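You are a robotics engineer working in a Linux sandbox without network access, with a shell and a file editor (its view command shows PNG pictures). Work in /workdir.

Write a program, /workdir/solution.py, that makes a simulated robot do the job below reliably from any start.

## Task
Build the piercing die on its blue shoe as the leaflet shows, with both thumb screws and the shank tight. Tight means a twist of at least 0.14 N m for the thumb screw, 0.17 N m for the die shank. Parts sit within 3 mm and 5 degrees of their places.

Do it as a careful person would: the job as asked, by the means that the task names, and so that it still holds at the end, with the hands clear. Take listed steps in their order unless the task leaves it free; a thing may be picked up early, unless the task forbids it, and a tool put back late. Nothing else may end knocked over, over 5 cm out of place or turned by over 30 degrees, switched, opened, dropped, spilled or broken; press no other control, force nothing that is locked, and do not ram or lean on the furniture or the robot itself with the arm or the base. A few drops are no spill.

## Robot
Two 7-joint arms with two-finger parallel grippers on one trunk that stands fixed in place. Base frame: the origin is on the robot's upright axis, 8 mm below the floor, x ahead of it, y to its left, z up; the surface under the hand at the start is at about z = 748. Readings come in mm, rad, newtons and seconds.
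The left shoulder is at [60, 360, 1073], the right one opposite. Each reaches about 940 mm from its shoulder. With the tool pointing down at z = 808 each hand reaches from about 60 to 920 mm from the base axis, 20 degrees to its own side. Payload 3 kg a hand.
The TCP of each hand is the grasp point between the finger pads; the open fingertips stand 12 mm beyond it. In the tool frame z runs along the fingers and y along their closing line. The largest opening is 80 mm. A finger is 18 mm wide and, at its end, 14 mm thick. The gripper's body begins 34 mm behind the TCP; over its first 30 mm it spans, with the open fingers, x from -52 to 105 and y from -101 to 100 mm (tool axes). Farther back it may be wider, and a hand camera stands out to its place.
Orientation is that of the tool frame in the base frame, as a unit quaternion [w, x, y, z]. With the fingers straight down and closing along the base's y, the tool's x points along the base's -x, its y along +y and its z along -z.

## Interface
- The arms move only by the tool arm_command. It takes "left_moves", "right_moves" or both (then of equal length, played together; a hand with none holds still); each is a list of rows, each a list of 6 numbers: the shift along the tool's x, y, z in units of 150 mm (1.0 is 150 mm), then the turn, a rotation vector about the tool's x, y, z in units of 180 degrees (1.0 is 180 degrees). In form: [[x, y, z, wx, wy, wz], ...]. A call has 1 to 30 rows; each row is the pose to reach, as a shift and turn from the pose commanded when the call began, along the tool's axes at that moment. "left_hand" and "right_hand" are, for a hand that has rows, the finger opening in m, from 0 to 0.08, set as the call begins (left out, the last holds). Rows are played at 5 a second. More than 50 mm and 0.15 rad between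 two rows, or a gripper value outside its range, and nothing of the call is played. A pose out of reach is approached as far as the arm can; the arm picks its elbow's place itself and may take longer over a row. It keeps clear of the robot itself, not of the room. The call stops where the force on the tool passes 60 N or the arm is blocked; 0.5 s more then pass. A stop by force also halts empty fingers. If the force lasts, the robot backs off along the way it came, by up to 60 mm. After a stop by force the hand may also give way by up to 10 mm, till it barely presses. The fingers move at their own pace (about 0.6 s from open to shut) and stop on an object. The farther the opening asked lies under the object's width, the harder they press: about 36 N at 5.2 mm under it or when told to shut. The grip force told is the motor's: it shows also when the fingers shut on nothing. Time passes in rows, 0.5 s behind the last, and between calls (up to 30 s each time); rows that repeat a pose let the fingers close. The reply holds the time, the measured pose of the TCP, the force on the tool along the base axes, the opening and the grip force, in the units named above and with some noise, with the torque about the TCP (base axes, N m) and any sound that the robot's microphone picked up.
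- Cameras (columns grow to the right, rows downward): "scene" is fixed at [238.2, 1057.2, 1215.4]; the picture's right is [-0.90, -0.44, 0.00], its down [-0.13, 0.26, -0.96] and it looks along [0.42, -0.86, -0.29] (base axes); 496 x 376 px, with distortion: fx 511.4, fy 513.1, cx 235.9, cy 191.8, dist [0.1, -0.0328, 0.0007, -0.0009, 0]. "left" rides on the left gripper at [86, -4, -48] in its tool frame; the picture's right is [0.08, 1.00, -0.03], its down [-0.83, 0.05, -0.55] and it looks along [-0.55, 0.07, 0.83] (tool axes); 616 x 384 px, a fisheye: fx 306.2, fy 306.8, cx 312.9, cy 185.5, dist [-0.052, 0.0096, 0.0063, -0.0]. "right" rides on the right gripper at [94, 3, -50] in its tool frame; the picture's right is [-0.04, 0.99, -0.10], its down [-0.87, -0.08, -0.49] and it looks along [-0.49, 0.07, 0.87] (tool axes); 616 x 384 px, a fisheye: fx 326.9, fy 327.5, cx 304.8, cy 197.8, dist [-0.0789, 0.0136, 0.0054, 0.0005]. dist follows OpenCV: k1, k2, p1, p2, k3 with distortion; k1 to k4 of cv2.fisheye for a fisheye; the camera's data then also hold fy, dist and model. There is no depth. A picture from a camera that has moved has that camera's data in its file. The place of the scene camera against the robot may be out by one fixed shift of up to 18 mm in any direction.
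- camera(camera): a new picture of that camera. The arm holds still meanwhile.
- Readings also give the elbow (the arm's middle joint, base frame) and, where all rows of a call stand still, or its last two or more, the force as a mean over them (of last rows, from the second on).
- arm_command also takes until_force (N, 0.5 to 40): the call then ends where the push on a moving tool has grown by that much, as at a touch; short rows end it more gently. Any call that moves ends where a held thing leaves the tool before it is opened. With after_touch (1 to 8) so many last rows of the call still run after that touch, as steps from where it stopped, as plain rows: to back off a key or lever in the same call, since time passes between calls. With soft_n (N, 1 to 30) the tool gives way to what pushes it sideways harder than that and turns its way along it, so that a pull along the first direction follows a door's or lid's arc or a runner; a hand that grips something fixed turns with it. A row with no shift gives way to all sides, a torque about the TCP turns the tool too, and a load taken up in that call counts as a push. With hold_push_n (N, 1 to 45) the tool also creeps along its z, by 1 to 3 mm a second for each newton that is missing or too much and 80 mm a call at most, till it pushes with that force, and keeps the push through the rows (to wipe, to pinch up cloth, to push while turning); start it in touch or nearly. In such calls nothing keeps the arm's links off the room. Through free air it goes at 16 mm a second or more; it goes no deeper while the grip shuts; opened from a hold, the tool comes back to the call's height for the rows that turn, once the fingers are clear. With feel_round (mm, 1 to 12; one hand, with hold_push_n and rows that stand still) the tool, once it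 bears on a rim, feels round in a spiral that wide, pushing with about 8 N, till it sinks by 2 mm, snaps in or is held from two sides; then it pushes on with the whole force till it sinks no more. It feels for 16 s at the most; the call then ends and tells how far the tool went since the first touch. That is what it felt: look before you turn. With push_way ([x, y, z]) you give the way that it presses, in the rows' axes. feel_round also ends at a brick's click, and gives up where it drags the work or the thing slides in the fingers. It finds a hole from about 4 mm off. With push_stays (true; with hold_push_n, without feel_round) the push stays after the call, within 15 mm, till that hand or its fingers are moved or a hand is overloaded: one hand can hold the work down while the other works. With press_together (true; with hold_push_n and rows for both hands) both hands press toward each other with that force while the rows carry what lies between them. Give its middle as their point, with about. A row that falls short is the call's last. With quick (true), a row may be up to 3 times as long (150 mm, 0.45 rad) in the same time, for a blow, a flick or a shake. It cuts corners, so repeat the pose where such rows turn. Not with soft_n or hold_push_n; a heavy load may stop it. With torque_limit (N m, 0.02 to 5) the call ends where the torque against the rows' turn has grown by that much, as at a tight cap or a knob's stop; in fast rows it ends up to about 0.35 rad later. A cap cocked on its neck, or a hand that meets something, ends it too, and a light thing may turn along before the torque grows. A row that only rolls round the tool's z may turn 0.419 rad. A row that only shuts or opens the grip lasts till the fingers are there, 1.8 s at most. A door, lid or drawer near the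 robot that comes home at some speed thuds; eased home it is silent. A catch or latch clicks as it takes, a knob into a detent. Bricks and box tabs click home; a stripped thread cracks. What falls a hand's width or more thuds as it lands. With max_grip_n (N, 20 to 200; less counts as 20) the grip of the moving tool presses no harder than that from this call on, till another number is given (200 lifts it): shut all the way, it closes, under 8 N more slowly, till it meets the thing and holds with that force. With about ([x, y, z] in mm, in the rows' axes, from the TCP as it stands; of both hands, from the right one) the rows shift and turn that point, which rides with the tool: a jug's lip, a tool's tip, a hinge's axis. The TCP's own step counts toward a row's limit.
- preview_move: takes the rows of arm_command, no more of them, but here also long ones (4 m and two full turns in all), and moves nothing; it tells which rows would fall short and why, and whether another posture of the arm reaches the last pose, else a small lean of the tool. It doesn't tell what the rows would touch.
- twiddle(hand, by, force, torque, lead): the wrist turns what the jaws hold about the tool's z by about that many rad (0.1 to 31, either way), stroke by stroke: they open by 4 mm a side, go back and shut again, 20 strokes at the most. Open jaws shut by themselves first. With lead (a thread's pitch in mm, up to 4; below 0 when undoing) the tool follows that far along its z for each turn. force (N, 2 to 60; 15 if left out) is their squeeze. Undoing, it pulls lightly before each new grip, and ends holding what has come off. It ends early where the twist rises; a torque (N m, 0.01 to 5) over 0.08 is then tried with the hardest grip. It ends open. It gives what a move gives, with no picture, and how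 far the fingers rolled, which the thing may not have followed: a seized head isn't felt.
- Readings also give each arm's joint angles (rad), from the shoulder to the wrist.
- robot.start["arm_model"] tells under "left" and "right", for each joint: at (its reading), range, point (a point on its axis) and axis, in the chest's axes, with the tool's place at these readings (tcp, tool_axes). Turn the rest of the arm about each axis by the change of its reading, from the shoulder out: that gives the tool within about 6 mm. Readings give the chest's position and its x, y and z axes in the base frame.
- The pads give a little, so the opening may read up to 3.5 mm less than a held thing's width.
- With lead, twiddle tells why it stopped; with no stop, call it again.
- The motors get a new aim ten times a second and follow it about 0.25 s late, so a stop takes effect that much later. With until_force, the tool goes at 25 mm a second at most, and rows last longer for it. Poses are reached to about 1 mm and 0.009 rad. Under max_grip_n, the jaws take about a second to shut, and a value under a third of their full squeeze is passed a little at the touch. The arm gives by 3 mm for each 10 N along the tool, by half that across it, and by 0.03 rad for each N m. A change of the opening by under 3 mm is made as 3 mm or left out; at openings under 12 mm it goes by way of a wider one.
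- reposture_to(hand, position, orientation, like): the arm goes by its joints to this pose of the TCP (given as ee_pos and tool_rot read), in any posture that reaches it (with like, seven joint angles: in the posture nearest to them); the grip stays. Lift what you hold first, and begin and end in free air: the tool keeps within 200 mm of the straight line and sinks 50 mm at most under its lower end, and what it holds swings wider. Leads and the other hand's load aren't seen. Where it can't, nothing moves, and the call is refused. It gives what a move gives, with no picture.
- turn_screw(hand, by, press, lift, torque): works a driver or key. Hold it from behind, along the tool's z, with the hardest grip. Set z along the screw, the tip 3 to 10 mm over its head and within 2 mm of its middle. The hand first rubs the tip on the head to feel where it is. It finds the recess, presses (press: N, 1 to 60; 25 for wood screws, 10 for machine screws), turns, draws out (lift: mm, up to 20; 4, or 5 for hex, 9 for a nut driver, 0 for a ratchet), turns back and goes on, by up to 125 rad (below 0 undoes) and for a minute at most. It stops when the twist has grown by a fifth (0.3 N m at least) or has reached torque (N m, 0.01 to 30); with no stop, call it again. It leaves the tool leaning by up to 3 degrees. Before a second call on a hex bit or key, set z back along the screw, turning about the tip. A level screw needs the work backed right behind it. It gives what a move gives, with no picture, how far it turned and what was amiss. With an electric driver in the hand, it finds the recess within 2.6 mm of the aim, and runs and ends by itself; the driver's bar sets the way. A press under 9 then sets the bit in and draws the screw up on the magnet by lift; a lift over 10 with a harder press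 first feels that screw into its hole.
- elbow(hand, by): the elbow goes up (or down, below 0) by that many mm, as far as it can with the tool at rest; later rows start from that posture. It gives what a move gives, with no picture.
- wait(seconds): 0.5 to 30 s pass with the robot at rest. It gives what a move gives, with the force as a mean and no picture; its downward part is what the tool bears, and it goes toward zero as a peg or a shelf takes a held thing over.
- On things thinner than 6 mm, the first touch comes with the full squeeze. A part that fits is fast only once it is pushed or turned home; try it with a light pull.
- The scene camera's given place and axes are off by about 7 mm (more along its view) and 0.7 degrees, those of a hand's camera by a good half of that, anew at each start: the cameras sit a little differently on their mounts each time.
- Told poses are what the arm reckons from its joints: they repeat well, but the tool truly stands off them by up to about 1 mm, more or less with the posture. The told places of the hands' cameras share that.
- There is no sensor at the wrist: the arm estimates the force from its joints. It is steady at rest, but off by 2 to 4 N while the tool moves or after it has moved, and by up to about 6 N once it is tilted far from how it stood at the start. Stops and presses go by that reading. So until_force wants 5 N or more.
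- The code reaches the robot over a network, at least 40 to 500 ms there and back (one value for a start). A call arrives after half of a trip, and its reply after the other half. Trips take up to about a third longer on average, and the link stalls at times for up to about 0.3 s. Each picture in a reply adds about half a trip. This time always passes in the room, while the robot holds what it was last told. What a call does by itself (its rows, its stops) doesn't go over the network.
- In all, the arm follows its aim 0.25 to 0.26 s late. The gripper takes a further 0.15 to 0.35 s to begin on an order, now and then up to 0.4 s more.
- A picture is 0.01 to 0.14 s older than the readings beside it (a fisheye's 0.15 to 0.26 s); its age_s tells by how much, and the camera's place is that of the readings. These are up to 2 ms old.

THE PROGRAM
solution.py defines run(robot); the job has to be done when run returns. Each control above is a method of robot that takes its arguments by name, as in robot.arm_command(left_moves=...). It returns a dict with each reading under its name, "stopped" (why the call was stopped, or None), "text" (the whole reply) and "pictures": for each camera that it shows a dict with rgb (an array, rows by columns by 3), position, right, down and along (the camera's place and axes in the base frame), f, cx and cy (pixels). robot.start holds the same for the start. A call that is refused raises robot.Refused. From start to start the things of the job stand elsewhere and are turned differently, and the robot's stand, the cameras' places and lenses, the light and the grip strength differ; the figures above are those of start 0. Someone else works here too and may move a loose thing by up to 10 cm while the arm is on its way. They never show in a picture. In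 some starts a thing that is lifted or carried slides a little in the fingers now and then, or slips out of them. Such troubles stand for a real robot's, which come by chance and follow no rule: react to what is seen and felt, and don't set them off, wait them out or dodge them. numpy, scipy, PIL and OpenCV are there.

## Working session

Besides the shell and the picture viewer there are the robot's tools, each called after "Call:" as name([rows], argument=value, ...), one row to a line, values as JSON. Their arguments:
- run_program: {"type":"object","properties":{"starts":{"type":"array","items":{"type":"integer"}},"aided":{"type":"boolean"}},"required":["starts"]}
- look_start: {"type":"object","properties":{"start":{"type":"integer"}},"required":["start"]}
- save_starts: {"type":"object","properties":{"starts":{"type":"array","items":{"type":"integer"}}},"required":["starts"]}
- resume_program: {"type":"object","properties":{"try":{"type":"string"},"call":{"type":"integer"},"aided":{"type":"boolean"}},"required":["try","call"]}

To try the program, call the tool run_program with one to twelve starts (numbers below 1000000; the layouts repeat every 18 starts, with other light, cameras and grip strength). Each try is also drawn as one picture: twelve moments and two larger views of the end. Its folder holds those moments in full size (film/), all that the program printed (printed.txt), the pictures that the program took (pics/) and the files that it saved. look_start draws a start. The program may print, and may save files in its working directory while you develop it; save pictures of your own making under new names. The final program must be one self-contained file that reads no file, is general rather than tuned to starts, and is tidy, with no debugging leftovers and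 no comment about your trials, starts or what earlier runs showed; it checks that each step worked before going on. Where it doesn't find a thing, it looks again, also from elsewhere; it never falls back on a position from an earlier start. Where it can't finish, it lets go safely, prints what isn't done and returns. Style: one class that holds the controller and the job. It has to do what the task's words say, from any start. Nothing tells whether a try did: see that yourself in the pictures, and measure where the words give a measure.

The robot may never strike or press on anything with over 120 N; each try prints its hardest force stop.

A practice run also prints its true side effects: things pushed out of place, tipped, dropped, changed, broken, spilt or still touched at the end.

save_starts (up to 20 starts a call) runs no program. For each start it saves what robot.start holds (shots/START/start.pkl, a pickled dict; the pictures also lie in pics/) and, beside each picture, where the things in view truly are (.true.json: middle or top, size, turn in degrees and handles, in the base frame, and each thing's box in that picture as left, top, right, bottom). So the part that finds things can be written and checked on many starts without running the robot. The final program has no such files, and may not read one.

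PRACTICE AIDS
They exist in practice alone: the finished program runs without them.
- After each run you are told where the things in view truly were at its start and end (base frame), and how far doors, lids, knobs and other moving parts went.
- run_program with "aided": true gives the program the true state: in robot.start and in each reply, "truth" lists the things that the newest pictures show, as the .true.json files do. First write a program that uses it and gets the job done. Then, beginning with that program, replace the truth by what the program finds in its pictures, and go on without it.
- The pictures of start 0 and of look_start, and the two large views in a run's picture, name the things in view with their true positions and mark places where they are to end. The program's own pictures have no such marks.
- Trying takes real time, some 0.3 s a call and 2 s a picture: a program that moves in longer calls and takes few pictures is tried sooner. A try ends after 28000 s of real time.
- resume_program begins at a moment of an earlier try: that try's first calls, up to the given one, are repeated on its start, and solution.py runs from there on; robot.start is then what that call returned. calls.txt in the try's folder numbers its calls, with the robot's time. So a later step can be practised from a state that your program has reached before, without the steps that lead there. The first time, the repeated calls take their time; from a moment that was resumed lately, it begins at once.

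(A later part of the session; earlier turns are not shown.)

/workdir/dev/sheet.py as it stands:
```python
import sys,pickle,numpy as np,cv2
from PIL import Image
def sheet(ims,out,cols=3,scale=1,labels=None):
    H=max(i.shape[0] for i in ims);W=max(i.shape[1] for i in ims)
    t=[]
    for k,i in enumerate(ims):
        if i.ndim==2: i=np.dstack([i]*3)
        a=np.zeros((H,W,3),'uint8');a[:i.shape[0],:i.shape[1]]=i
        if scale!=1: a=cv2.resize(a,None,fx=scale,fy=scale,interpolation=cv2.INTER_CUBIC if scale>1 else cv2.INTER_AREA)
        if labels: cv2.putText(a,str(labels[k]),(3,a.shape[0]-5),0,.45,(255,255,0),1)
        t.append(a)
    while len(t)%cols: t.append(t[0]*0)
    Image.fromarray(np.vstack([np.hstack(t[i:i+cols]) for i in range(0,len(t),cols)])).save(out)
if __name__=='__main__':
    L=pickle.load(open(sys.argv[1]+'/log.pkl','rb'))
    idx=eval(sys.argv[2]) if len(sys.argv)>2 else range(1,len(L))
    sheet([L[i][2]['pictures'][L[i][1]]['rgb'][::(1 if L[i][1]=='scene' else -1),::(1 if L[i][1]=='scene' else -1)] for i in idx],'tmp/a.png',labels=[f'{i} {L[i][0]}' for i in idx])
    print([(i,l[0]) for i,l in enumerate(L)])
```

```bash
cd /workdir; cat dev/p6_survey.py dev/p7_grip.py
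```

```text
    # ------------------------------------------------------------------------ survey

    def overview(self, aside=0.):
        """Eight pictures of the bench from high above."""
        views = []
        for hand in HANDS:
            self.set_gap(hand, 80)
            for x, y in ((560, 390), (670, 370), (670, 80), (560, 100)):
                place = (x, (y + aside) * SIDE[hand], self.level + 280)
                self.travel(hand, frame(attitude(0, -0.1), place))
                views.append(self.picture(hand))
        return views

    def find_fixtures(self, views, levels):
        """Finds the bench, the leaflet, the shoe and the block, trying some levels of the bench."""
        def search(plan, kind, half_turn):
            yaws = np.radians(np.arange(-half_turn, half_turn, 3) - 90)
            return (matches(plan, stencil(kind, 0, self.scale), yaws, 1) or [(0, 0, 0, 0)])[0]

        plans = [plan_view(views, *WORK_AREA, level, 2.5) for level in levels]
        plan = max(plans, key=lambda plan: search(plan, 'shoe', 90)[0])
        self.level = plan.grid[0, 0, 2]
        green = cv2.morphologyEx(np.uint8(plan.layer('bench', (0,)) > 0.7), cv2.MORPH_OPEN, np.ones((7, 7)))
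        patches = cv2.connectedComponents(green)[1]
        largest = np.bincount(patches.ravel(), green.ravel()).argmax()
        self.bench = cv2.convexHull(np.float32(plan.grid[patches == largest][:, :2]))[:, 0]
        for thing, half_turn in ((self.leaflet, 45), (self.shoe, 90), (self.block, 180)):
            score, x, y, yaw = search(plan, thing.kind, half_turn)
            self.note('fixture', thing.kind, score, x, y, np.degrees(yaw).round(), self.level)
            if not score:
                raise Failure(f'the {thing.kind} is not found')
            thing.pose = frame(spin(yaw), (x, y, self.level))
            if thing is not self.leaflet:
                thing.pose = resting_pose(thing.kind, 0, self.scale, x, y, self.level, yaw)

    def inland(self, points):
        """How far points lie inside the edge of the bench."""
        inward = unit(np.roll(self.bench, -1, 0) - self.bench)[:, ::-1] * (-1, 1)
        return reduce(np.minimum, ((points[..., :2] - corner) @ way for corner, way in zip(self.bench, inward)))

    def best_views(self, views, pose, count=3):
        def merit(view):
            ray = view.camera[:3, 3] - pose[:3, 3]
            free = sample(view.free, project(view, pose[:3, 3] + circle(25, 8))[None]).mean()
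            return free ** 2 * ray[2] / norm(ray) ** 2

        return sorted(views, key=merit)[-count:]

    def fit_resting(self, views, kind, pose, floor=0., windows=(4, 2, 1), rise=0.7, masks=None):
        return fit(views, masks or [view.free for view in views], kind, pose, self.scale, frame(pos=pose[:3, 3]),
                   (3, 3, rise, 0, 0, 0.06, 0), windows, floor)

    def find_rack_parts(self, views):
        """The posts, dowels and punches in the block; the punches are the darker pins."""
        def pose_in(slot, kind):
            return self.block.pose @ frame(pos=np.r_[slot, SHAPES[kind].length - SLOT_DEPTH] * self.scale)

        def brightness(slot):
            pose = pose_in(slot, 'punch')
            points = placed(pose, np.vstack([circle(3, 6, z) for z in (-1, -4, -10)]))
            return np.mean([sample(view.colours['light'], project(view, points)[None])
                            for view in self.best_views(views, pose, 2)])

        self.block.pose = self.fit_resting(self.best_views(views, self.block.pose), 'block', self.block.pose).pose
        pins = sorted(PIN_SLOTS, key=brightness)
        self.note('pins', np.array([brightness(slot) for slot in pins]))
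        for kind, slots in (('post', POST_SLOTS), ('punch', pins[:2]), ('dowel', pins[2:])):
            for part, slot in zip(self.loose_parts(kind), slots):
                part.pose, part.floor = pose_in(slot, kind), self.block.pose[2, 3]
                part.slot = np.linalg.inv(self.block.pose) @ part.pose

    def loose_parts(self, *kinds):
        return [part for part in self.parts if part.seat is None and (not kinds or part.kind in kinds)]

    def lost_parts(self):
        return [part for part in self.parts if part.pose is None]

    def candidates(self, views, plan, kind, count, ground):
        """Poses in which a part may rest on the free places of a plan, each with its merit."""
        floor, found = plan.grid[0, 0, 2], []
        allowed = self.inland(plan.grid) > 3
        for prism in self.obstacles():
            allowed &= prism[6] < floor + 2 or plan_distance(plan.grid, [prism])[..., 0] > 3
        for tilt in resting_tilts(kind):
            lying = tilt == np.pi / 2
            yaws = range(0, 180, 3) if not SHAPES[kind].round else range(0, 360, 6) if lying else [0]
            for score, x, y, yaw in matches(plan, stencil(kind, tilt, self.scale, ground), np.radians(yaws), count, allowed):
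                poses = [resting_pose(kind, t, self.scale, x, y, floor, yaw) for t in {tilt, tipped_tilt(kind) if lying else tilt}]
                best = self.best_views(views, poses[0], 2)
                result = max((self.fit_resting(best, kind, pose) for pose in poses), key=lambda result: result.support)
                alone = max(surrounded(view, kind, result.pose, self.scale, ground) for view in best)
                shown = ramp(max(edges.share for edges in result.edges), 0.3, 0.7)
                merit = score ** 0.3 * alone * shown * ramp(result.support, 0.25, 1) * (1 - tilt / 10)
                found.append(Record(merit=merit, kind=kind, pose=result.pose, floor=floor))
                self.note('cand', kind, round(tilt), score, result.support, x, y, alone, shown, merit)
        return found

    def find_parts(self, views, area, floor, parts, ground='bench', spare=1, sure=0.25):
        """Searches an area for those parts whose place is not known; gives the doubtful candidates."""
        def unexplained():
            return [Record(**{**vars(view), 'free': self.free_part(view, floor)}) for view in views]

        plan, doubtful = plan_view(unexplained(), *area, floor, 2. if area is WORK_AREA else 1.5), []
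        for kinds in SEARCH_ORDER:
            missing = [part for part in parts if part.kind in kinds and part.pose is None]
            found = [candidate for kind in {part.kind for part in missing}
                     for candidate in self.candidates(unexplained(), plan, kind, len(missing) + spare, ground)]
            for candidate in sorted(found, key=lambda candidate: -candidate.merit):
                waiting = [part for part in missing if part.kind == candidate.kind and part.pose is None]
                if candidate.merit < sure:
                    doubtful.append(candidate)
                elif waiting and self.is_vacant(candidate):
                    vars(waiting[0]).update(pose=candidate.pose, floor=floor, ground=ground, missed=False)
                    self.note('found', candidate.kind, candidate.merit, candidate.pose[:3, 3], candidate.pose[2, 2].round(1))
        return sorted(doubtful, key=lambda candidate: -candidate.merit)

    def is_vacant(self, candidate):
        middle = placed(candidate.pose, np.outer((0.2, 0.5), -UP) * SHAPES[candidate.kind].length)
        obstacles = self.obstacles()
        return plan_distance(middle, obstacles[obstacles[:, 6] > candidate.floor + 2]).min() > 3

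    def nearer_hand(self, point):
        return min(HANDS, key=lambda hand: norm(self.shoulder[hand] - point))

    def search_at(self, point, heights):
        """Looks for the lost parts round a point: on the bench and on top of the slabs."""
        views = self.stereo(self.nearer_hand(point), circle(35, 8) + (*point[:2], self.level + 15), heights=heights)
        self.find_parts(views, around(point, 170), self.level, self.parts)
        for thing in self.things:
            is_slab = thing.kind in SHAPES and not SHAPES[thing.kind].round and thing.pose is not None
            if is_slab and self.lost_parts() and norm(thing.pose[:2, 3] - point[:2]) < 200:
                area = around(thing.pose[:3, 3], norm(SHAPES[thing.kind].size) / 2 + 30)
                self.find_parts(views, area, thing.pose[2, 3], self.parts, SHAPES[thing.kind].colour)

    def search_slot(self, part):
        """Looks whether a part has stayed in the block."""
        hand = self.nearer_hand(self.block.pose[:3, 3])
        part.pose, part.floor = self.block.pose @ part.slot, self.block.pose[2, 3]
        with suppress(Failure):
            self.locate(hand, self.block)
        with suppress(Failure):
            self.inspect(hand, part)

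    def hiding_places(self):
        """Points close behind the block and the shoe."""
        return [thing.pose[:3, 3] + reach * spin(yaw)[:, 0] for yaw in (0, 1, -1)
                for thing, reach in ((self.block, 135), (self.shoe, 100))]

    def notice_moves(self, view):
        """Marks the loose slabs in whose place a picture shows the bare bench."""
        for part in self.loose_parts():
            if part.pose is not None and not SHAPES[part.kind].round and part is not self.held[view.hand]:
                pixels = project(view, placed(part.pose, stencil(part.kind, 0, self.scale)[0][2]))[None]
                part.missed |= (sample(view.free, pixels) * sample(view.colours['bench'], pixels)).mean() > 0.5

    def search_bench(self, views):
        """Finds the lost parts in pictures of the whole bench, with a close look where in doubt."""
        doubtful = self.find_parts(views, WORK_AREA, self.level, self.parts, spare=3, sure=0.33)
        visited = [np.zeros(3)]
        for candidate in doubtful:
            wanted = any(part.kind == candidate.kind for part in self.lost_parts()) and self.is_vacant(candidate)
            if wanted and len(visited) < 9 and norm(np.array(visited) - candidate.pose[:3, 3]).min() > 50:
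                visited.append(candidate.pose[:3, 3])
                self.note('visit', candidate.kind, candidate.merit, visited[-1])
                self.search_at(visited[-1], (140, 170, 200))

    def likely_poses(self, slab, views):
        """Where pictures show a slab on the bench, near where it was and turned much the same."""
        plan = plan_view(views, *around(slab.pose[:3, 3], 230), self.level)
        yaws = heading(slab.pose[:3, 0]) + np.radians(np.arange(-44, 45, 2))
        return [resting_pose(slab.kind, 0, self.scale, x, y, self.level, yaw)
                for _, x, y, yaw in matches(plan, stencil(slab.kind, 0, self.scale)[:2], yaws, 2)] + [slab.pose]

    def calibrate(self, hand):
        """Looks at the shoe from several sides to learn the camera's mount, the scale and the level."""
        views, sightings, guess = [], [], (self.shoe.pose, self.scale)
        points = SHAPES['shoe'].holes * (1.15, 1.15, 0)
        while len(views) < 10 and len(sightings) < 6:
            view = self.look(hand, placed(self.shoe.pose, points), heights=(170, 200, 235), unlike=views, room=25)
            views.append(view)
            result = max((fit([view], [view.free], 'shoe', pose, self.scale, pose, (8, 8, 0, 0.01, 0.01, 0.05, 0.05),
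                              (9, 5, 3, 2, 1, 0.5)) for pose in self.likely_poses(self.shoe, [view])),
                         key=lambda result: result.support)
            self.note('sighting', result.support)
            view.colours = view.shades = None       # only its pose and edges are needed from here on
            if result.support > 0.7:
                sightings += result.edges
                self.correction[hand], self.shoe.pose, self.scale = adjust_camera(sightings, *guess)
                self.level = self.shoe.pose[2, 3] - SHAPES['shoe'].length * self.scale
        if len(sightings) < 4:
            raise Failure('the shoe is not seen clearly')
        self.note('calibrated', hand, self.correction[hand][:3], np.degrees(self.correction[hand][3:]), self.shoe.pose[:3, 3], np.degrees(heading(self.shoe.pose[:3, 1])), self.scale, self.level)
        return sightings

    def feel_level(self, hand, sightings):
        """Touches the shoe, which tells its height better than pictures do, and calibrates to that."""
        _, tool, gap = self.touch_pose(self.shoe, [hand])
        self.reach(hand, shifted(tool, 12 * UP))
        self.set_gap(hand, gap)
        touched = self.lower(hand, 30)
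        self.press(hand, 8, [self.aim[hand]] * 4)
        error = self.fingertip_height(self.tool(hand), gap) - self.shoe.pose[2, 3]
        self.withdraw(hand)
        self.note('felt level', hand, error, tool[:3, 2], self.level + error)
        if touched and abs(error) < 7:
            felt = shifted(self.shoe.pose, error * UP)
            self.correction[hand], self.shoe.pose, self.scale = adjust_camera(sightings, felt, self.scale, 0.05)
            self.level = self.shoe.pose[2, 3] - SHAPES['shoe'].length * self.scale
        self.note('calibrated', hand, self.correction[hand][:3], np.degrees(self.correction[hand][3:]), self.shoe.pose[:3, 3], self.scale, self.level, [round(t['foot_top_z'][0], 1) for t in self.robot.truth or [] if 'plate' in t['name']])

    def survey(self):
        """Finds the fixtures, calibrates the cameras on the shoe and finds the parts."""
        def label_brightness(pose):
            points = placed(pose, LABEL * self.scale)
            return sum(sample(view.colours['light'], project(view, points)[None]).mean()
                       for view in self.best_views(views, pose))

        def review():
            for view in views:
                view.camera = calibrated(view, self.correction[view.hand])
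            measured = self.shoe.pose
            self.find_fixtures(views, [self.level])
            self.shoe.pose = measured
            self.find_rack_parts(views)

        views = self.overview()
        self.find_fixtures(views, self.level + np.array([-12, -2, 8]))
        sightings = {hand: self.calibrate(hand) for hand in HANDS[::-1]}
        review()
        for hand in HANDS:
            with suppress(Failure):
                self.feel_level(hand, sightings.pop(hand))
        review()
        self.shoe.pose = max((self.shoe.pose @ turn for turn in symmetries('shoe')), key=label_brightness)
        self.search_bench(views)

    # ------------------------------------------------------------------------ choosing a grip

    def fingertip_height(self, tools, gap):
        corners = lattice((-9, 9), (-gap / 2 - 14, gap / 2 + 14), (-7, FINGERTIP))
        return tools[..., 2, 3] + (tools[..., 2, :3] @ corners.T).min(-1)

    def is_handy(self, tools, gap, floor):
        """Whether the fingers close level, point down steeply enough and stay off a floor."""
        return ((np.abs(tools[..., 2, 1]) < 0.1) & (tools[..., 2, 2] < -0.58)
                & (self.fingertip_height(tools, gap) > floor + 1))

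    def plan(self, part, start, goal, hands=HANDS, without=()):
        """The best hand and grip that serve both ends of a move; each end has a pose and a floor."""
        obstacles = self.obstacles([part, *without])
        lying = max(abs(end.pose[2, 2]) for end in (start, goal)) < 0.5
        for grips in (square_grips, skew_grips)[:1 + lying]:
            plans = [self.plan_with(hand, family, (start, goal), symmetries(part.kind), obstacles)
                     for hand, family in product(hands, grips(part.kind, self.scale))]
            if any(plans):
                return min(filter(None, plans), key=lambda plan: plan.cost)
        return None

    def plan_with(self, hand, family, ends, turns, obstacles):
        def best_of(group):
            """The few best grips of a group that are handy at both ends, by end and turn of the part."""
            tools = np.stack([end.pose @ turns @ group[0][:, None] for end in ends], 1)
            handy = self.is_handy(tools, family.width, np.array([[end.floor] for end in ends]))
            best = np.flatnonzero(handy.any(2).all(1))[:GRIPS_PER_SLANT]
            return tools[best], handy[best], group[1][best]

        def with_room(end, i):
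            return self.cheapest(strains[i, end], lambda j: self.crowding(hand, tools[i, end, j], bodies[end], obstacles))

        bodies = hand_points(family.opening), hand_points(family.width + RELEASE_OPENING)
        tools, handy, costs = map(np.concatenate, zip(*map(best_of, family.groups)))
        strains = np.where(handy, self.strain(hand, tools), np.inf)
        least = strains.min(2).sum(1)
        i, cost = self.cheapest(costs + least, lambda i: with_room(0, i)[1] + with_room(1, i)[1] - least[i])
        if i is None:
            return None
        pick, place = (tools[i, end, with_room(end, i)[0]] for end in (0, 1))
        return Record(hand=hand, width=family.width, opening=family.opening, pick=pick, place=place, cost=cost)

    # ------------------------------------------------------------------------ picking

    def landmarks(self, thing):
        """Points of a thing that a picture of it should show."""
        points = placed(thing.pose, np.vstack(solids(thing.kind, self.scale)))[::3]
        return points[points[:, 2] > points[:, 2].max() - 30]

    def stereo(self, hand, points, like=None, heights=(100, 125, 155, 190)):
        first = self.look(hand, points, heights=heights, like=like)
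        return [first, self.look(hand, points, heights=heights, like=like, beside=first)]

    def inspect(self, hand, part, like=None):
        """Measures a loose part from close by; it is taken for lost where it is not seen."""
        views = self.stereo(hand, self.landmarks(part), like)
        expected, least = part.pose, 0.45
        if not self.in_rack(part):
            part.pose = None
            self.find_parts(views, around(expected[:3, 3], 110), part.floor, [part], part.ground)
        if part.pose is None:
            part.pose, least = expected, 0.65
        self.confirm(part, views, (3, 1.5, 0.7, 0.4), least)
        return views

    def in_rack(self, part):
        return part.pose[2, 2] > 0.9 and part.pose[2, 3] - SHAPES[part.kind].length * self.scale < part.floor - 8

    def confirm(self, part, views, windows, least=0.45):
        masks = [self.free_part(view, part.pose[2, 3], [part]) for view in views]
        result = self.fit_resting(views, part.kind, part.pose, part.floor - 1, windows, masks=masks)
        self.note('confirm', part.kind, result.support, np.array(result.supports), result.pose[:3, 3], result.pose[:3, 3] - part.pose[:3, 3])
        part.pose = result.pose
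        if result.support < least or result.supports[-1] < 0.35:
            part.last, part.pose = part.pose[:3, 3], None
            raise Failure(f'the {part.kind} is no longer where it was')

    def pick(self, part, goal, plan):
        """Takes a part with a grip that suits its goal and lifts it clear."""
        hand = plan.hand
        views = self.inspect(hand, part, plan.pick)
        plan = self.plan(part, part, goal, [hand])
        if plan is None:
            raise Failure(f'no grip serves the {part.kind} as it lies')
        width = part.width = plan.width
        part.grip = np.linalg.inv(plan.pick) @ part.pose
        self.note('plan', part.kind, hand, plan.cost, part.grip[:3, 3], plan.pick[:3, 2], plan.place[:3, 2])
        rise = self.landmarks(part)[:, 2].max() - self.fingertip_height(plan.pick, width)
        self.reach(hand, shifted(plan.pick, (rise + 25) * UP))
        self.confirm(part, views + [self.picture(hand)], (1.5, 0.7, 0.4))
        self.set_gap(hand, plan.opening)
        for height, tolerance in ((rise + 3, 1), (0, 0.6)):
            self.settle(hand, part.grip[:3, 3], part.pose[:3, 3] + height * UP, tolerance)
            if placed(self.tool(hand), part.grip[:3, 3])[2] > part.pose[2, 3] + height + 1.5:
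                raise Failure(f'the fingers met something over the {part.kind}')
        part.grip[[0, 2], 3] = (np.linalg.inv(self.tool(hand)) @ part.pose)[[0, 2], 3]
        self.set_gap(hand, 0)
        self.note('grip', self.gap(hand), width, part.grip[:3, 3], self.force(hand))
        if not width - 4 < self.gap(hand) < plan.opening - PICK_OPENING + 1:
            self.set_gap(hand, plan.opening)
            raise Failure(f'the fingers did not get the {part.kind}')
        self.held[hand] = part
        self.shift(hand, 35 * UP, step=8)

    def release(self, hand):
        part, self.held[hand] = self.held[hand], None
        self.set_gap(hand, max(part.width, self.gap(hand)) + RELEASE_OPENING)
        self.withdraw(hand)

    def withdraw(self, hand):
        """Rises until there is room for the open hand; an empty hand then opens."""
        body, obstacles = np.vstack([hand_points(40), hand_points(80), self.load_points(hand)]), self.obstacles()
        rises = (rise for rise in range(40, 160, 10)
                 if self.clearance(hand, shifted(self.tool(hand), rise * UP), body, obstacles) > 14)
        self.shift(hand, next(rises, 160) * UP, step=15)
        if self.held[hand] is None:
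            self.set_gap(hand, 80)

    def place_pose(self, hand, goal):
        """The best pose of the tool that puts the held part at a goal."""
        part = self.held[hand]
        tools = goal.pose @ symmetries(part.kind) @ np.linalg.inv(part.grip)
        gap = part.width + RELEASE_OPENING
        return self.choose_pose([hand], tools, gap, np.where(self.is_handy(tools, gap, goal.floor - 1.5), 0, np.inf))[1]

    def carry_over(self, hand, goal, height):
        for _ in range(4):
            if self.travel(hand, shifted(self.place_pose(hand, goal), height * UP)):
                return
        raise Failure(f'the {hand} arm does not get the {self.held[hand].kind} to its place')

    def measure_grip(self, hand, view):
        """Corrects how the held part sits in the fingers where a picture shows that it has slid."""
        part = self.held[hand]

        def fitted(down, turn, freedom):
            pose = shifted(view.tool @ frame(rotation([0, turn, 0])) @ part.grip, -down * UP)
            spread = np.array([2 * freedom, 0.4, 2 * freedom, 0.003, 0.06 * freedom, 0.005, 0])
            return fit([view], [np.ones_like(view.free)], part.kind, pose, self.scale, view.tool, spread, (1.5, 0.7, 0.4))

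        expected = fitted(0, 0, 0.15)
        slid = max((fitted(down, turn, 1) for down, turn in product((0, 3, 6, -3), (0, 0.1, -0.1, 0.2, -0.2))),
                   key=lambda result: result.support)
        self.note('in hand', part.kind, expected.support, slid.support, (np.linalg.inv(view.tool) @ slid.pose)[:3, 3] - part.grip[:3, 3], np.degrees(rotvec(view.tool[:3, :3].T @ slid.pose[:3, :3] @ part.grip[:3, :3].T))[1])
        if slid.support > max(expected.support + 0.3, 0.6):
            part.grip = np.linalg.inv(view.tool) @ slid.pose
```

```bash
cd /workdir; cat dev/p8_room.py
```

```text
    # ------------------------------------------------------------------------ making room

    def free_spots(self, part, keep_clear=(), tilts=None):
        """Places on the bench that have room for a part: the two handiest for each way it can rest."""
        shape, here, middle = SHAPES[part.kind], part.pose[:3, 3], self.shoe.pose[1, 3]
        grid = lattice(span(440, 830, 15), span(min(here[1], middle - 400), max(here[1], middle + 420), 15), [self.level])
        obstacles = np.array([*self.obstacles([part]), *keep_clear])
        to_tall = plan_distance(grid, obstacles[obstacles[:, 6] > self.level + 45]).min(1)
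        strains = {hand: np.minimum(self.strain(hand, frame(DOWN, grid)), 3) for hand in HANDS}
        handy = strains[self.nearer_hand(here)] + norm(grid - here) / 400 - ramp(to_tall, 40, 140)
        spots, body = [], np.vstack(solids(part.kind, self.scale))[::3]
        if not shape.round:
            body = np.vstack([body, np.unique(body * (1, 0, 0), axis=0)])
        for tilt in tilts or steady_tilts(part.kind):
            for yaw in np.radians(range(0, 360, 45) if tilt else [0] if shape.round else range(0, 180, 45)):
                room = np.min([np.minimum(plan_distance(grid + point, obstacles).min(1), self.inland(grid + point) - 15)
                               for point in placed(resting_pose(part.kind, tilt, self.scale, 0, 0, 0, yaw), body)], 0)
                costs = np.where(room > 12, handy + 2 * (1 - ramp(room, 12, 50)), np.inf)
                for i in {costs.argmin(), (costs + sum(strains.values())).argmin()} if room.max() > 12 else ():
                    spots.append(Record(pose=resting_pose(part.kind, tilt, self.scale, *grid[i], yaw), floor=self.level))
        return spots

    def stopover(self, part, goal, keep_clear=()):
        """The best place to put a part down on its way to a goal, with the plan that takes it there."""
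        best = None
        for spot in self.free_spots(part, keep_clear):
            there = self.plan(part, part, spot)
            onward = there and self.plan(part, spot, goal or spot)
            if onward and (best is None or there.cost + onward.cost < best.cost):
                best = Record(spot=spot, plan=there, cost=there.cost + onward.cost, onward=onward.cost)
        return best

    def set_down(self, hand, spot):
        part = self.held[hand]
        self.carry_over(hand, spot, 25)
        if not self.lower(hand, 33):
            raise Failure(f'the {part.kind} does not come to rest on the bench')
        part.pose, part.floor, part.ground = spot.pose, spot.floor, 'bench'
        self.note('set down', part.kind, spot.pose[:3, 3], placed(self.tool(hand), part.grip[:3, 3]) - spot.pose[:3, 3])
        self.release(hand)

    def put_aside(self, hand):
        """Puts down what a hand holds, in any way that its grip allows."""
        part = self.held[hand]
        for spot in self.free_spots(part) + self.free_spots(part, tilts=[0]):
            with suppress(Failure):
                if self.held[hand] is not None:
                    self.set_down(hand, spot)
        if self.held[hand] is not None:
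            raise Failure(f'there is no place to put the {part.kind} down')

    def relay(self, part, stopover):
        self.pick(part, stopover.spot, stopover.plan)
        self.set_down(stopover.plan.hand, stopover.spot)

    def locate(self, hand, slab):
        """Finds a slab on the bench anew, near where it was."""
        for heights in ((150, 185, 220), (250, 290)):
            if self.recognise(slab, self.stereo(hand, self.landmarks(slab), heights=heights)):
                return
        raise Failure(f'the {slab.kind} is not found')

    def recognise(self, slab, views):
        old = slab.pose
        for pose in self.likely_poses(slab, views):
            self.carry_along(slab, pose)
            if self.measure_slab(slab, views, (7, 4, 2, 1, 0.5)):
                self.note('located', slab.kind, slab.pose[:3, 3] - old[:3, 3], np.degrees(wrap(heading(slab.pose[:3, 0]) - heading(old[:3, 0]))))
                return True
        return False

    def carry_along(self, slab, pose):
        """Gives a slab a new pose; what is joined to it moves with it."""
        die = [self.shoe, *(seat.part for seat in self.seats if seat.part)]
        rack = [self.block, *(part for part in self.loose_parts() if part.pose is not None and self.in_rack(part))]
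        motion = pose @ np.linalg.inv(slab.pose)
        for thing in next(group for group in (die, rack, [slab]) if any(slab is thing for thing in group)):
            thing.pose, thing.missed = motion @ thing.pose, False

    def touch_pose(self, slab, hands=HANDS):
        """The hand, pose and opening with which the fingertips stand just over a slab's top."""
        length, width = SHAPES[slab.kind].size[:2] * self.scale
        gap = max(width - 40, 0)
        options = lattice(np.linspace(-0.5, 0.5, 5) * (length - width), np.radians(np.arange(0, 360, 10)),
                          np.radians(np.arange(-50, 51, 5)))
        rots = np.array([attitude(yaw, lean) for _, yaw, lean in options])
        tips = np.c_[-9 * np.sign(rots[:, 2, 0].round(6)), np.zeros(len(rots)), np.full(len(rots), FINGERTIP)]
        tools = frame(rots, placed(slab.pose, options * (1, 0, 0) + 8 * UP) - np.einsum('nij,nj->ni', rots, tips))
        return *self.choose_pose(hands, tools, gap, np.abs(options) @ (0.012, 0, 1.5)), gap

    def rub(self, slab, way):
        """Draws a slab along way, in its own axes, with the fingertips pressed on its top."""
        step = slab.pose[:3, :3] @ unit(way) * min(norm(way) + 5, 90)
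        hand, tool, gap = self.touch_pose(slab)
        self.note('rub', hand, tool[:3, 3], tool[:3, 2], step)
        self.reach(hand, shifted(tool, 12 * UP))
        self.set_gap(hand, gap)
        self.lower(hand, 25)
        rows = [self.aim[hand]] * 5 + self.route(hand, [shifted(self.aim[hand], step)], 4)
        self.press(hand, 33 if slab is self.shoe else 24, rows)
        self.withdraw(hand)
        return hand, step

    def outline(self, slab):
        return placed(slab.pose, rim(*SHAPES[slab.kind].size[:2] * self.scale / 2, 15))

    def shove(self, slab, axis, way, turn, by):
        """Moves a slab about along way, in its own axes, and turns it a little, by pushing a side of the slab by."""
        half = SHAPES[by.kind].size[:2] * self.scale / 2
        normal = np.sign(way[axis]) * np.eye(3)[axis]
        askew = np.clip(way * (normal == 0) / abs(way[axis]), -SHOVE_SKEW, SHOVE_SKEW)
        ahead, step = (slab.pose[:3, :3] @ v for v in (normal, min(abs(way[axis]) + 2, 70) * (normal + askew)))
        fixtures = [row for thing in (self.block, self.leaflet) for row in prisms(thing.kind, thing.pose, self.scale)]
        if plan_distance(self.outline(slab) + step, fixtures).min() < 6:
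            raise Failure(f'the way of the {slab.kind} is barred')
        leans = np.radians(np.arange(-55, 46, 2.5))
        edge = placed(by.pose, -(half[axis] + 2) * normal)
        contacts = edge - 7 * UP + 7 * np.outer(np.tan(np.minimum(leans, 0)), ahead)
        tools = frame(np.array([attitude(heading(ahead), lean) for lean in leans]), contacts) @ frame(pos=(9, 0, -FINGERTIP))
        tools, gap = np.vstack([tools, tools @ frame(spin(np.pi))]), np.clip(2 * half[1 - axis] - 42, 0, 80)
        hand, tool = self.choose_pose(HANDS, tools, gap, np.tile(np.abs(leans), 2), step, [by])
        self.note('shove', hand, axis, way, tool[:3, 3], tool[:3, 2], tool[:3, 0])
        self.reach(hand, shifted(tool, 35 * UP - 5 * ahead))
        self.set_gap(hand, gap)
        if not self.lower(hand, 35):
            end = frame(spin(np.clip(turn, -norm(step) / 400, norm(step) / 400)), edge + step) @ shifted(tool, -edge)
            self.move(hand, shifted(tool, 2 * ahead), shifted(end, 2 * ahead), step=4, until_force=40)
            self.note('shoved', self.force(hand))
            self.shift(hand, -10 * ahead)
        self.withdraw(hand)
        return hand, step

    def drag(self, slab, target, tolerance, rubbing):
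        """Slides a slab to a target pose: by its top while that holds, else by pushing its sides."""
        hand, expected = self.nearer_hand(slab.pose[:3, 3]), 0
        tops = [(0, seat.part) for seat in self.seats if seat.kind == 'top plate' and seat.part and slab is self.shoe]
        sides = [(0, slab), *tops, (1, slab)]
        for _ in range(14):
            before = slab.pose[:3, 3]
            self.locate(hand, slab)
            rubbing = rubbing and norm(slab.pose[:3, 3] - before) >= 0.5 * expected
            left = np.linalg.inv(slab.pose) @ target
            way, turn = left[:3, 3] * (1, 1, 0), heading(left[:3, 0])
            needed = np.abs(way[:2]) > (8 + SHOVE_SKEW * abs(way[1]), 8)
            ways = [partial(self.shove, slab, axis, way, turn, by) for axis, by in sides if needed[axis]]
            ways.insert(0 if rubbing else len(ways), partial(self.rub, slab, way))
            for push in ways if norm(way) > tolerance else ():
                with suppress(Failure):
                    hand, step = push()
                    expected = norm(step)
                    break
            else:
                break
        self.note('SLID', slab.kind, way, np.degrees(turn))
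        if norm(way) > tolerance + 20:
            raise Failure(f'the {slab.kind} does not slide to its place')

    def remoteness(self, points):
        """For each hand, a cost of working at points; it grows with the lean that they call for."""
        distance = np.array([norm(points[..., :2] - self.shoulder[hand][:2]) for hand in HANDS])
        return (np.maximum(distance - 755, 0) / 35) ** 2

    def slide(self, slab, shifts, costs, surcharge=lambda i: 0):
        """Slides a slab by the best one of some shifts, after clearing its way of loose parts."""
        outline = self.outline(slab)
        swept = [outline + share * shifts[:, None] for share in np.linspace(0.1, 1, 10)]

        def comes_near(thing, margin):
            rows = prisms(thing.kind, thing.pose, self.scale)[:4]
            nearest = np.min([plan_distance(stage, rows).min((1, 2)) for stage in swept], 0)
            return nearest < min(margin, plan_distance(outline, rows).min() - 3)

        costs = costs + norm(shifts) / 40 + 100 * (self.inland(swept[-1]).min(1) < min(30, self.inland(outline).min()))
        costs += 100 * sum(comes_near(thing, 35) for thing in (self.shoe, self.block, self.leaflet) if thing is not slab)
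        crossed = [(part, comes_near(part, 18)) for part in self.loose_parts() if part is not slab]
        best, cost = self.cheapest(costs + 2.5 * sum(near for _, near in crossed), surcharge)
        if best is None:
            raise Failure(f'there is no way to slide the {slab.kind}')
        self.note('site', slab.kind, shifts[best], cost, slab.pose[:3, 3] + shifts[best])
        lane = [row[:5] + (20, row[6]) for share in np.linspace(0, 1, 6)
                for row in prisms(slab.kind, shifted(slab.pose, share * shifts[best]), self.scale)]
        self.clear_away([part for part, near in crossed if near[best]], lane)
        if norm(shifts[best]) > 12:
            self.drag(slab, shifted(slab.pose, shifts[best]), 12, True)

    def clear_away(self, parts, area):
        for part in sorted(parts, key=lambda part: -part.pose[2, 3]):
            stopover = self.stopover(part, None, area)
            if stopover is None:
                self.free_up(part)
                raise Failure(f'the {part.kind} is still in the way')
            self.relay(part, stopover)

    def free_up(self, part):
        """Makes room for gripping a part: a slab is slid, and the neighbours of a round part are put aside."""
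        if not SHAPES[part.kind].round:
            shifts = lattice(np.arange(-260, 61, 20), np.arange(-200, 201, 20))

            def grip_cost(i):
                spot = Record(pose=shifted(part.pose, shifts[i]), floor=self.level)
                plan = self.plan(part, spot, spot)
                return plan.cost - 1 if plan else np.inf

            remote = self.remoteness(part.pose[:3, 3] + shifts).min(0)
            return self.slide(part, shifts, np.where(norm(shifts) > 25, remote, np.inf), grip_cost)
        others = [other for other in self.loose_parts() if other is not part]
        plan = self.plan(part, part, part, without=others)
        if plan is None:
            raise Failure(f'no hand gets at the {part.kind}')
        body = hand_points(plan.opening)
        self.clear_away([other for other in others if other.pose[2, 3] > part.pose[2, 3] and self.clearance(
            plan.hand, plan.pick, body, np.array(prisms(other.kind, other.pose, self.scale))) < 8],
                        [(*part.pose[:2, 3], 0, 0, 0, 170, self.level)])

    def bring_shoe_near(self):
        """Slides the shoe to where the hands get each part to its seat with the least ado."""
        shifts = lattice(np.arange(-240, 41, 10), np.arange(-200, 201, 10))
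        sideways, forward, _ = np.abs(shifts @ self.shoe.pose[:3, :3]).T
        costs = 4 * ramp(sideways - SHOVE_SKEW * forward, 15, 45)
        for part in self.loose_parts():
            places = [(*seat.place, 0) for seat in self.seats if seat.kind == part.kind]
            seats = placed(self.shoe.pose, np.array(places) * self.scale) + shifts[:, None]
            at_seats, at_part = self.remoteness(seats), self.remoteness(part.pose[:3, 3])
            at_part = np.where(at_part > 7, 100, at_part)[:, None] * (at_part > at_part.min())[:, None]
            direct = (at_seats.max(2) * (1 if SHAPES[part.kind].round else 3) + at_part).min(0)
            costs += np.minimum(direct, 15 if self.in_rack(part) else 4)
            costs += 100 * (at_seats.min(0).max(1) > 0.6) * (part.kind not in ('post', 'spring'))
            if part.kind == 'screw':
                for post in self.loose_parts('post'):
                    costs += 10 * (1 - ramp(norm((seats - post.pose[:3, 3])[..., :2]).min(1), 120, 140))
        self.slide(self.shoe, shifts, costs)
```

```bash
cd /workdir; cat dev/p9_job.py dev/t_job.py dev/lib.py
```

```text
    # ------------------------------------------------------------------------ fitting parts

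    def base_of(self, seat):
        return next(thing for thing in self.things if thing.kind == seat.base)

    def seat_pose(self, seat, above=0.):
        return self.base_of(seat).pose @ frame(pos=np.r_[seat.place, seat.top + above] * self.scale)

    def goal_of(self, seat):
        return Record(pose=self.seat_pose(seat, seat.short), floor=self.base_of(seat).pose[2, 3])

    def view_slab(self, hand, slab, like):
        """Looks at a slab of the die and measures it; gives the pictures."""
        for _ in range(2):
            holes = placed(slab.pose, SHAPES[slab.kind].holes * (1.1, 1.1, 0))
            views = self.stereo(hand, holes, like, (110, 140, 175, 210, 250))
            if self.measure_slab(slab, views):
                return views
            self.locate(hand, self.shoe)
        raise Failure(f'the {slab.kind} is not seen in its place')

    def measure_slab(self, slab, views, windows=(4, 2, 1, 0.5)):
        """Measures a slab that is about where it is thought to be; False where it is not seen."""
        masks = [self.free_part(view, slab.pose[2, 3]) for view in views]
        sag = self.level + SHAPES['shoe'].length * self.scale - self.shoe.pose[2, 3]
        result = self.fit_resting(views, slab.kind, shifted(slab.pose, sag * UP), 0, windows, masks=masks)
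        self.note('slab', slab.kind, result.support, result.pose[:3, 3], result.pose[:3, 3] - slab.pose[:3, 3], np.degrees(heading(result.pose[:3, 1])))
        if result.support > 0.62:
            self.carry_along(slab, result.pose)
        return result.support > 0.62

    def work_in(self, hand, seat, views):
        """Works the held part into or over its seat; False where it does not enter."""
        part, base = self.held[hand], self.base_of(seat)
        length = SHAPES[part.kind].length * self.scale
        entry = (seat.meet - seat.top) * self.scale + length
        self.carry_over(hand, self.goal_of(seat), entry + 20 - seat.short)
        view, grip = self.picture(hand), part.grip
        self.measure_slab(base, views + [view], (2, 1, 0.5))
        self.measure_grip(hand, view)
        if part.grip is not grip:
            self.carry_over(hand, self.goal_of(seat), entry + 20 - seat.short)
        foot, home = placed(part.grip, -length * UP), self.seat_pose(seat)[:3, 3] - length * UP

        def left_over():
            return placed(self.tool(hand), foot)[2] - home[2]

        self.settle(hand, foot, home + (entry + 3) * UP)
        self.lower(hand, left_over() + 4)
        self.note('touch', part.kind, 'left', left_over(), 'of', entry, placed(self.tool(hand), foot) - home, self.force(hand))
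        for force in (12, 20, 30):
            if left_over() > seat.short + force / 10:
                self.wring(hand, force, foot, (0.26, 0.16, 0.06) if SHAPES[part.kind].round else (0.015,))
                self.note('wrung', force, placed(self.tool(hand), foot) - home, self.force(hand))
            if left_over() > entry - 3 and force < 30:
                self.press(hand, force, feel_round=force / 6)
                self.note('felt', placed(self.tool(hand), foot) - home, self.force(hand))
            if entry - 3 > left_over() > seat.short + 12:
                self.lower(hand, left_over())
        if left_over() < min(entry - 4, seat.short + 8):
            self.carry_along(base, shifted(base.pose, (placed(self.tool(hand), foot) - home) * (1, 1, 0)))
            seat.proud = left_over()
            return True
        self.withdraw(hand)
        return False

    def insert(self, hand, seat, views):
        part = self.held[hand]
        if not self.work_in(hand, seat, views):
            views = self.view_slab(hand, self.base_of(seat), self.aim[hand])
            if not self.work_in(hand, seat, views):
                raise Failure(f'the {part.kind} does not find its seat')
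        part.seat, seat.part, part.pose = seat, part, self.seat_pose(seat)
        self.release(hand)
        self.check_seat(hand, seat)

    def upright_pose(self, point, gap):
        tools = frame(np.array([attitude(yaw) for yaw in np.radians(np.arange(0, 360, 10))]), point)
        return self.choose_pose(HANDS, tools, gap)

    def press_home(self, seat):
        """Presses a part down with the closed fingertips and feels that it sits at its height."""
        tip, top = FINGERTIP * UP, self.seat_pose(seat)[:3, 3]
        hand, tool = self.upright_pose(top + (FINGERTIP + 3) * UP, 0)
        self.reach(hand, shifted(tool, 25 * UP))
        self.set_gap(hand, 0)
        self.lower(hand, 30)
        for force in (15, 30, 42):
            self.press(hand, force)
            proud = placed(self.tool(hand), tip)[2] - top[2]
            self.note('pressed', force, proud, self.force(hand))
            if proud < 1.5:
                break
        self.withdraw(hand)
        if proud > 2.5:
            raise Failure(f'the {seat.kind} stands {proud:.0f} mm proud')

    def turn_head(self, hand, seat, **options):
        """Turns a screw's head between the fingers; True where the twist rose."""
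        height = seat.part.pose[2, 3] + 5 - self.tool(hand)[2, 3]
        self.shift(hand, height * UP, until_force=10)
        self.reading = self.robot.twiddle(hand=hand, lead=THREAD_PITCH * self.scale, **options)
        self.aim[hand] = self.tool(hand)
        self.note('tw', options, self.tool(hand)[:3, 3] - seat.part.pose[:3, 3], self.reading['stopped'], self.reading['fingers rolled'], self.reading['strokes'], self.spy_on(hand, seat))
        return any(words in (self.reading['stopped'] or '') for words in ('twist', 'too hard'))

    def tighten(self, seat):
        """Runs a screw down lightly, then tightens it by a short turn, which cannot swing the shoe round."""
        part, gap = seat.part, grip_width(seat.kind, self.scale) + PICK_OPENING
        hand, tool = self.upright_pose(part.pose[:3, 3] + 5 * UP, gap)
        self.view_slab(hand, self.base_of(seat), tool)
        self.reach(hand, frame(tool[:3, :3], part.pose[:3, 3] + 35 * UP))
        self.set_gap(hand, gap)
        self.settle(hand, np.zeros(3), part.pose[:3, 3] + 5 * UP)
        torques = iter(TIGHT[seat.kind] * (1.05 + 0.6 ** np.arange(1, 11)))     # weak fingers slip at the higher ones
        tight = any(self.turn_head(hand, seat, by=31, force=20, torque=0.1)
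                    and self.turn_head(hand, seat, by=0.5, force=60, torque=next(torques)) for _ in range(10))
        self.withdraw(hand)
        if not tight:
            raise Failure(f'the {seat.kind} does not get tight')
        seat.proud = 0
        self.view_slab(hand, self.base_of(seat), tool)
        self.check_seat(hand, seat)
        if seat.proud > 2.5:
            raise Failure(f'the {seat.kind} is tight but stands {seat.proud:.0f} mm proud')

    def seen_proud(self, seat, views):
        """How high pictures show a part over its seat, and how well they show it there."""
        part, floor = seat.part, self.base_of(seat).pose[2, 3]
        masks = [self.free_part(view, part.pose[2, 3], [part]) for view in views]
        poses = [shifted(part.pose, height * UP) for height in range(0, seat.short + 10, 3)]
        result = max((fit(views, masks, part.kind, pose, self.scale, pose, (0.7, 0.7, 1.5, 0, 0, 0.01, 0), (2, 1, 0.6), floor - 1)
                      for pose in poses), key=lambda result: result.support)
        return result.pose[2, 3] - part.pose[2, 3], result.support

    def check_seat(self, hand, seat):
        """Looks whether a part stands in its seat, and how high; it is taken for lost where it does not."""
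        part = seat.part
        proud, support = self.seen_proud(seat, [self.picture(hand)])
        if support < 0.65:
            proud, support = self.seen_proud(seat, self.stereo(hand, self.landmarks(part)))
        self.note('SEATED', part.kind, support, proud, seat.proud, [round(t['foot_top_z'][1] - part.pose[2, 3], 1) for t in self.robot.truth or [] if norm(np.array(t['centre'][:2]) - part.pose[:2, 3]) < 4 and part.kind in t['name']])
        if support < 0.45:
            part.last, part.pose, part.seat, seat.part = part.pose[:3, 3], None, None, None
            raise Failure(f'the {part.kind} is not in its seat')
        seat.proud = max(seat.proud, proud)

    # ------------------------------------------------------------------------ the job

    def fill(self, seat):
        """Brings the handiest part of the right kind to a seat, by way of the bench if need be."""
        goal = self.goal_of(seat)
        for relays in range(4):
            options = [(self.plan(part, part, goal), part) for part in self.loose_parts(seat.kind)]
            plan, part = min(options, key=lambda option: option[0].cost if option[0] else np.inf)
            stopover = None
            if plan is None or (plan.cost > 3.5 and not relays and not self.in_rack(part)):
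                stopover = self.stopover(part, goal)
                self.note('relay?', part.kind, plan and plan.cost, stopover and (stopover.cost, stopover.onward))
            if stopover and (plan is None or stopover.onward < plan.cost - 1):
                self.relay(part, stopover)
            elif plan:
                views = self.view_slab(plan.hand, self.base_of(seat), plan.place)
                self.pick(part, goal, plan)
                return self.insert(plan.hand, seat, views)
            else:
                self.free_up(part)
        raise Failure(f'no grip brings the {seat.kind} to its seat')

    def complete(self, seat):
        if seat.part is None:
            self.fill(seat)
        if seat.kind in TIGHT:
            self.tighten(seat)
        elif seat.proud > 1.2 and seat.kind != 'spring':
            self.press_home(seat)

    def find_lost(self):
        """Searches for the parts whose place is not known: where they were last, then everywhere."""
        for part in self.loose_parts():
            if part.missed and part.pose is not None:
                self.note('MISSED', part.kind)
                part.last, part.pose = part.pose[:3, 3], None
        for part in self.lost_parts():
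            if part.slot is not None and norm(placed(self.block.pose, part.slot[:3, 3])[:2] - part.last[:2]) < 25:
                self.search_slot(part)
            if part.pose is None and part.last is not None:
                with suppress(Failure):
                    self.search_at(part.last, (170, 200, 240))
        for aside in (70, -70, 0):
            if self.lost_parts():
                self.search_bench(self.overview(aside))
            for point in self.hiding_places() if aside > 0 else ():
                with suppress(Failure):
                    if self.lost_parts():
                        self.search_at(point, (140, 170, 200))
        if self.lost_parts():
            raise Failure(f'the {self.lost_parts()[0].kind} is not found')

    def let_go(self):
        """Gets the hands clear of the work and empty."""
        for hand in HANDS:
            if hand not in self.parked:
                self.withdraw(hand)
            if self.held[hand] is not None:
                self.put_aside(hand)

    def attempt(self, step, *arguments, tries=8):
        """Does a step; after a failure it clears the hands, finds what got lost and starts over."""
        for tried in range(tries):
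            try:
                if tried:
                    self.let_go()
                if self.bench is not None:
                    self.find_lost()
                return step(*arguments)
            except (Failure, self.robot.Refused) as failure:
                self.note('FAILURE', failure)
                if tried == tries - 1:
                    raise

    def run(self):
        done = 0
        try:
            self.attempt(self.survey, tries=2)
            self.checkpoint('survey')
            home = self.shoe.pose
            self.attempt(self.bring_shoe_near)
            for seat in self.seats[:LAST]:
                self.checkpoint(seat.kind)
                self.attempt(self.complete, seat)
                done += 1
            self.attempt(self.drag, self.shoe, home, 22, False, tries=2)
        except (Failure, self.robot.Refused) as failure:
            print(f'Stopped: {failure}. Not done:', ', '.join(seat.kind for seat in self.seats[done:]) or 'putting the die back')
            with suppress(Failure, self.robot.Refused):
                self.let_go()
        with suppress(Failure):
            for hand in HANDS:
                self.park(hand)
def run(robot):
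    b = DieBuilder(Spy(robot))
    try:
        b.run()
    except Exception:
        b.note(traceback.format_exc())
LAST = 99
import sys, glob, pickle, os, json
import numpy as np, cv2
from types import SimpleNamespace as Record
np.set_printoptions(precision=2, suppress=True, linewidth=200)
src = ''.join(open(f).read() for f in sorted(glob.glob('/workdir/dev/p[1-9]*.py')))
exec(src, globals())
sys.path.insert(0, '/workdir/dev')
from sheet import sheet
def load(path, correction=None):
    d, state, truth = pickle.load(open(path, 'rb'))
    v = Record(**d); v.rgb = cv2.imdecode(v.rgb, 1)
    if correction is not None: v.camera = calibrated(v, correction[v.hand]) if correction[v.hand] is not None else v.told
    elif state['correction'][v.hand] is None: v.camera = v.told
    v.shades, v.grain = shades(v.rgb)
    v.free = free_of_hand(v, v.gap); v.colours = {k: np.float16(x) for k, x in colours(v).items()}; v.state = state; v.truth = truth
    return v
def load_run(d, final=True):
    files = sorted(glob.glob(d + '/v/*.pkl'))
    st = pickle.load(open(files[-1], 'rb'))[1]
    return [load(f, st['correction'] if final else None) for f in files], Record(**st)
def ortho(v, pose, hx, hy, res=0.4):
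    xs = np.arange(-hx, hx, res); ys = np.arange(hy, -hy, -res)
    g = np.stack(list(np.meshgrid(xs, ys)) + [np.zeros((len(ys), len(xs)))], -1)
    return sample(v.rgb, project(v, g @ pose[:3, :3].T + pose[:3, 3]))
NAMES = {'dowel pin': 'dowel', 'guide post': 'post', 'die plate': 'die plate', 'die button': 'button', 'stripper plate': 'stripper',
         'lift spring': 'spring', 'punch plate': 'punch plate', 'headed punch': 'punch', 'top plate': 'top plate', 'stop pin': 'stop pin', 'thumb screw': 'screw', 'die shank': 'shank'}
import collections; NAMES = collections.defaultdict(lambda: 'other', NAMES)
def truths(views):
    out = {}
    for v in views:
        t = v.truth
        if isinstance(t, dict): t = t.get('things', t)
        for x in t or []:
            out[(x['name'], tuple(np.round(np.array(x['centre'][:2]) / 6)))] = x
    res = []
    for x in out.values():
        if not any(y['name'] == x['name'] and norm(np.array(y['centre']) - x['centre']) < 4 for y in res): res.append(x)
    return res
def crop(v, kind, pose, scale, size=250, draw=True, margin=1.15, edges=None):
    shape = SHAPES[kind]
    eye = placed(np.linalg.inv(pose), v.camera[:3, 3]) / scale
    pts = (turned_outline(shape, eye) if shape.round else slab_outline(shape))[0]
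    px = project(v, placed(pose, pts * scale))
    c = (px.max(0) + px.min(0)) / 2; z = size / (max(np.ptp(px, axis=0)) * margin + 12)
    M = np.array([[z, 0, size / 2 - z * c[0]], [0, z, size / 2 - z * c[1]]])
    rgb = (255 * (v.rgb / 255.) ** 0.7 * (0.75 + 0.25 * v.free[..., None])).astype('uint8')
    im = cv2.warpAffine(rgb, M, (size, size), flags=cv2.INTER_CUBIC)
    if draw:
        for p in px * z + M[:, 2]: cv2.circle(im, tuple((p * 16).round().astype(int)), 12, (255, 0, 255), -1, cv2.LINE_AA, 4)
    if edges is not None:
        for p in edges.pixels * z + M[:, 2]: cv2.circle(im, tuple((p * 16).round().astype(int)), 10, (0, 255, 255), -1, cv2.LINE_AA, 4)
    return im
def closes(d):
    out = {}
    for l in open(d + '/log.txt'):
        if ' close ' in l:
            n, i = map(int, l.split()[-2:]); out.setdefault(i, []).append(load(f'{d}/v/{n:04d}.pkl'))
    return out
def restore(d, n=None, verbose=False):
    files = sorted(glob.glob(f'{d}/c/*.pkl'))
    f = (files[0] if files else sorted(glob.glob(d + '/v/*.pkl'))[-1]) if n is None else f'{d}/v/{n:04d}.pkl' if os.path.exists(f'{d}/v/{n:04d}.pkl') else f'{d}/c/{n:04d}.pkl'
    state = pickle.load(open(f, 'rb'))[1]
    for p in state['parts']:
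        for k, x in dict(ground='bench', missed=False, slot=None, width=None).items(): vars(p).setdefault(k, x)
    b = DieBuilder.__new__(DieBuilder); vars(b).update(state); b.note = print if verbose else (lambda *a: None)
    b.latest = {}
    for f in sorted(glob.glob(d + '/v/*.pkl'))[:5:4]:
        v = load(f, b.correction); b.latest[v.hand] = v
    return b
def hand_truth(d):
    """per held picture: truth centre minus believed centre (tool axes), truth tilt minus believed tilt"""
    out = []
    for f in sorted(glob.glob(d + '/v/*.pkl')):
        v, st, T = pickle.load(open(f, 'rb')); part = st['held'][v['hand']]
        if part is None or not T: continue
        pose = v['tool'] @ part.grip; c = placed(pose, (0, 0, -SHAPES[part.kind].length * st['scale'] / 2))
        t = min(T, key=lambda t: norm(t['centre'] - c))
        if norm(t['centre'] - c) < 25: out.append((v['n'], part.kind, (t['centre'] - c) @ v['tool'][:3, :3], t['tilt'] - np.degrees(np.arccos(pose[2, 2].clip(-1, 1)))))
    return out
def draw_map(b, extra=(), lo=(430, -620), hi=(1060, 620), z=0.8):
    im = np.full((int((hi[0] - lo[0]) * z), int((hi[1] - lo[1]) * z), 3), 255, np.uint8)
    px = lambda p: np.c_[(hi[1] - p[:, 1]) * z, (hi[0] - p[:, 0]) * z].round().astype(np.int32)
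    cv2.polylines(im, [px(b.bench)], True, (0, 160, 0))
    for t in b.things:
        if t.pose is None: continue
        for x, y, yaw, hx, hy, r, top in prisms(t.kind, t.pose, b.scale)[:1 if t.kind == 'leaflet' else 9]:
            ring = (rim(hx, hy, 30)[:, None] + circle(r, 12)).reshape(-1, 3)
            cv2.polylines(im, [cv2.convexHull(px(placed(frame(spin(yaw), (x, y, 0)), ring)))], True, (0, 0, 0), 1, cv2.LINE_AA)
        if t.kind not in ('dowel', 'punch'): cv2.putText(im, t.kind[:7], tuple(px(t.pose[None, :3, 3])[0] + (10, 0)), 0, 0.35, (200, 0, 0), 1, cv2.LINE_AA)
    for h in HANDS: cv2.circle(im, tuple(px(b.shoulder[h][None])[0]), int(755 * z), (150, 150, 255))
    for p in extra: cv2.polylines(im, [px(p)], True, (0, 0, 255))
    return im
```

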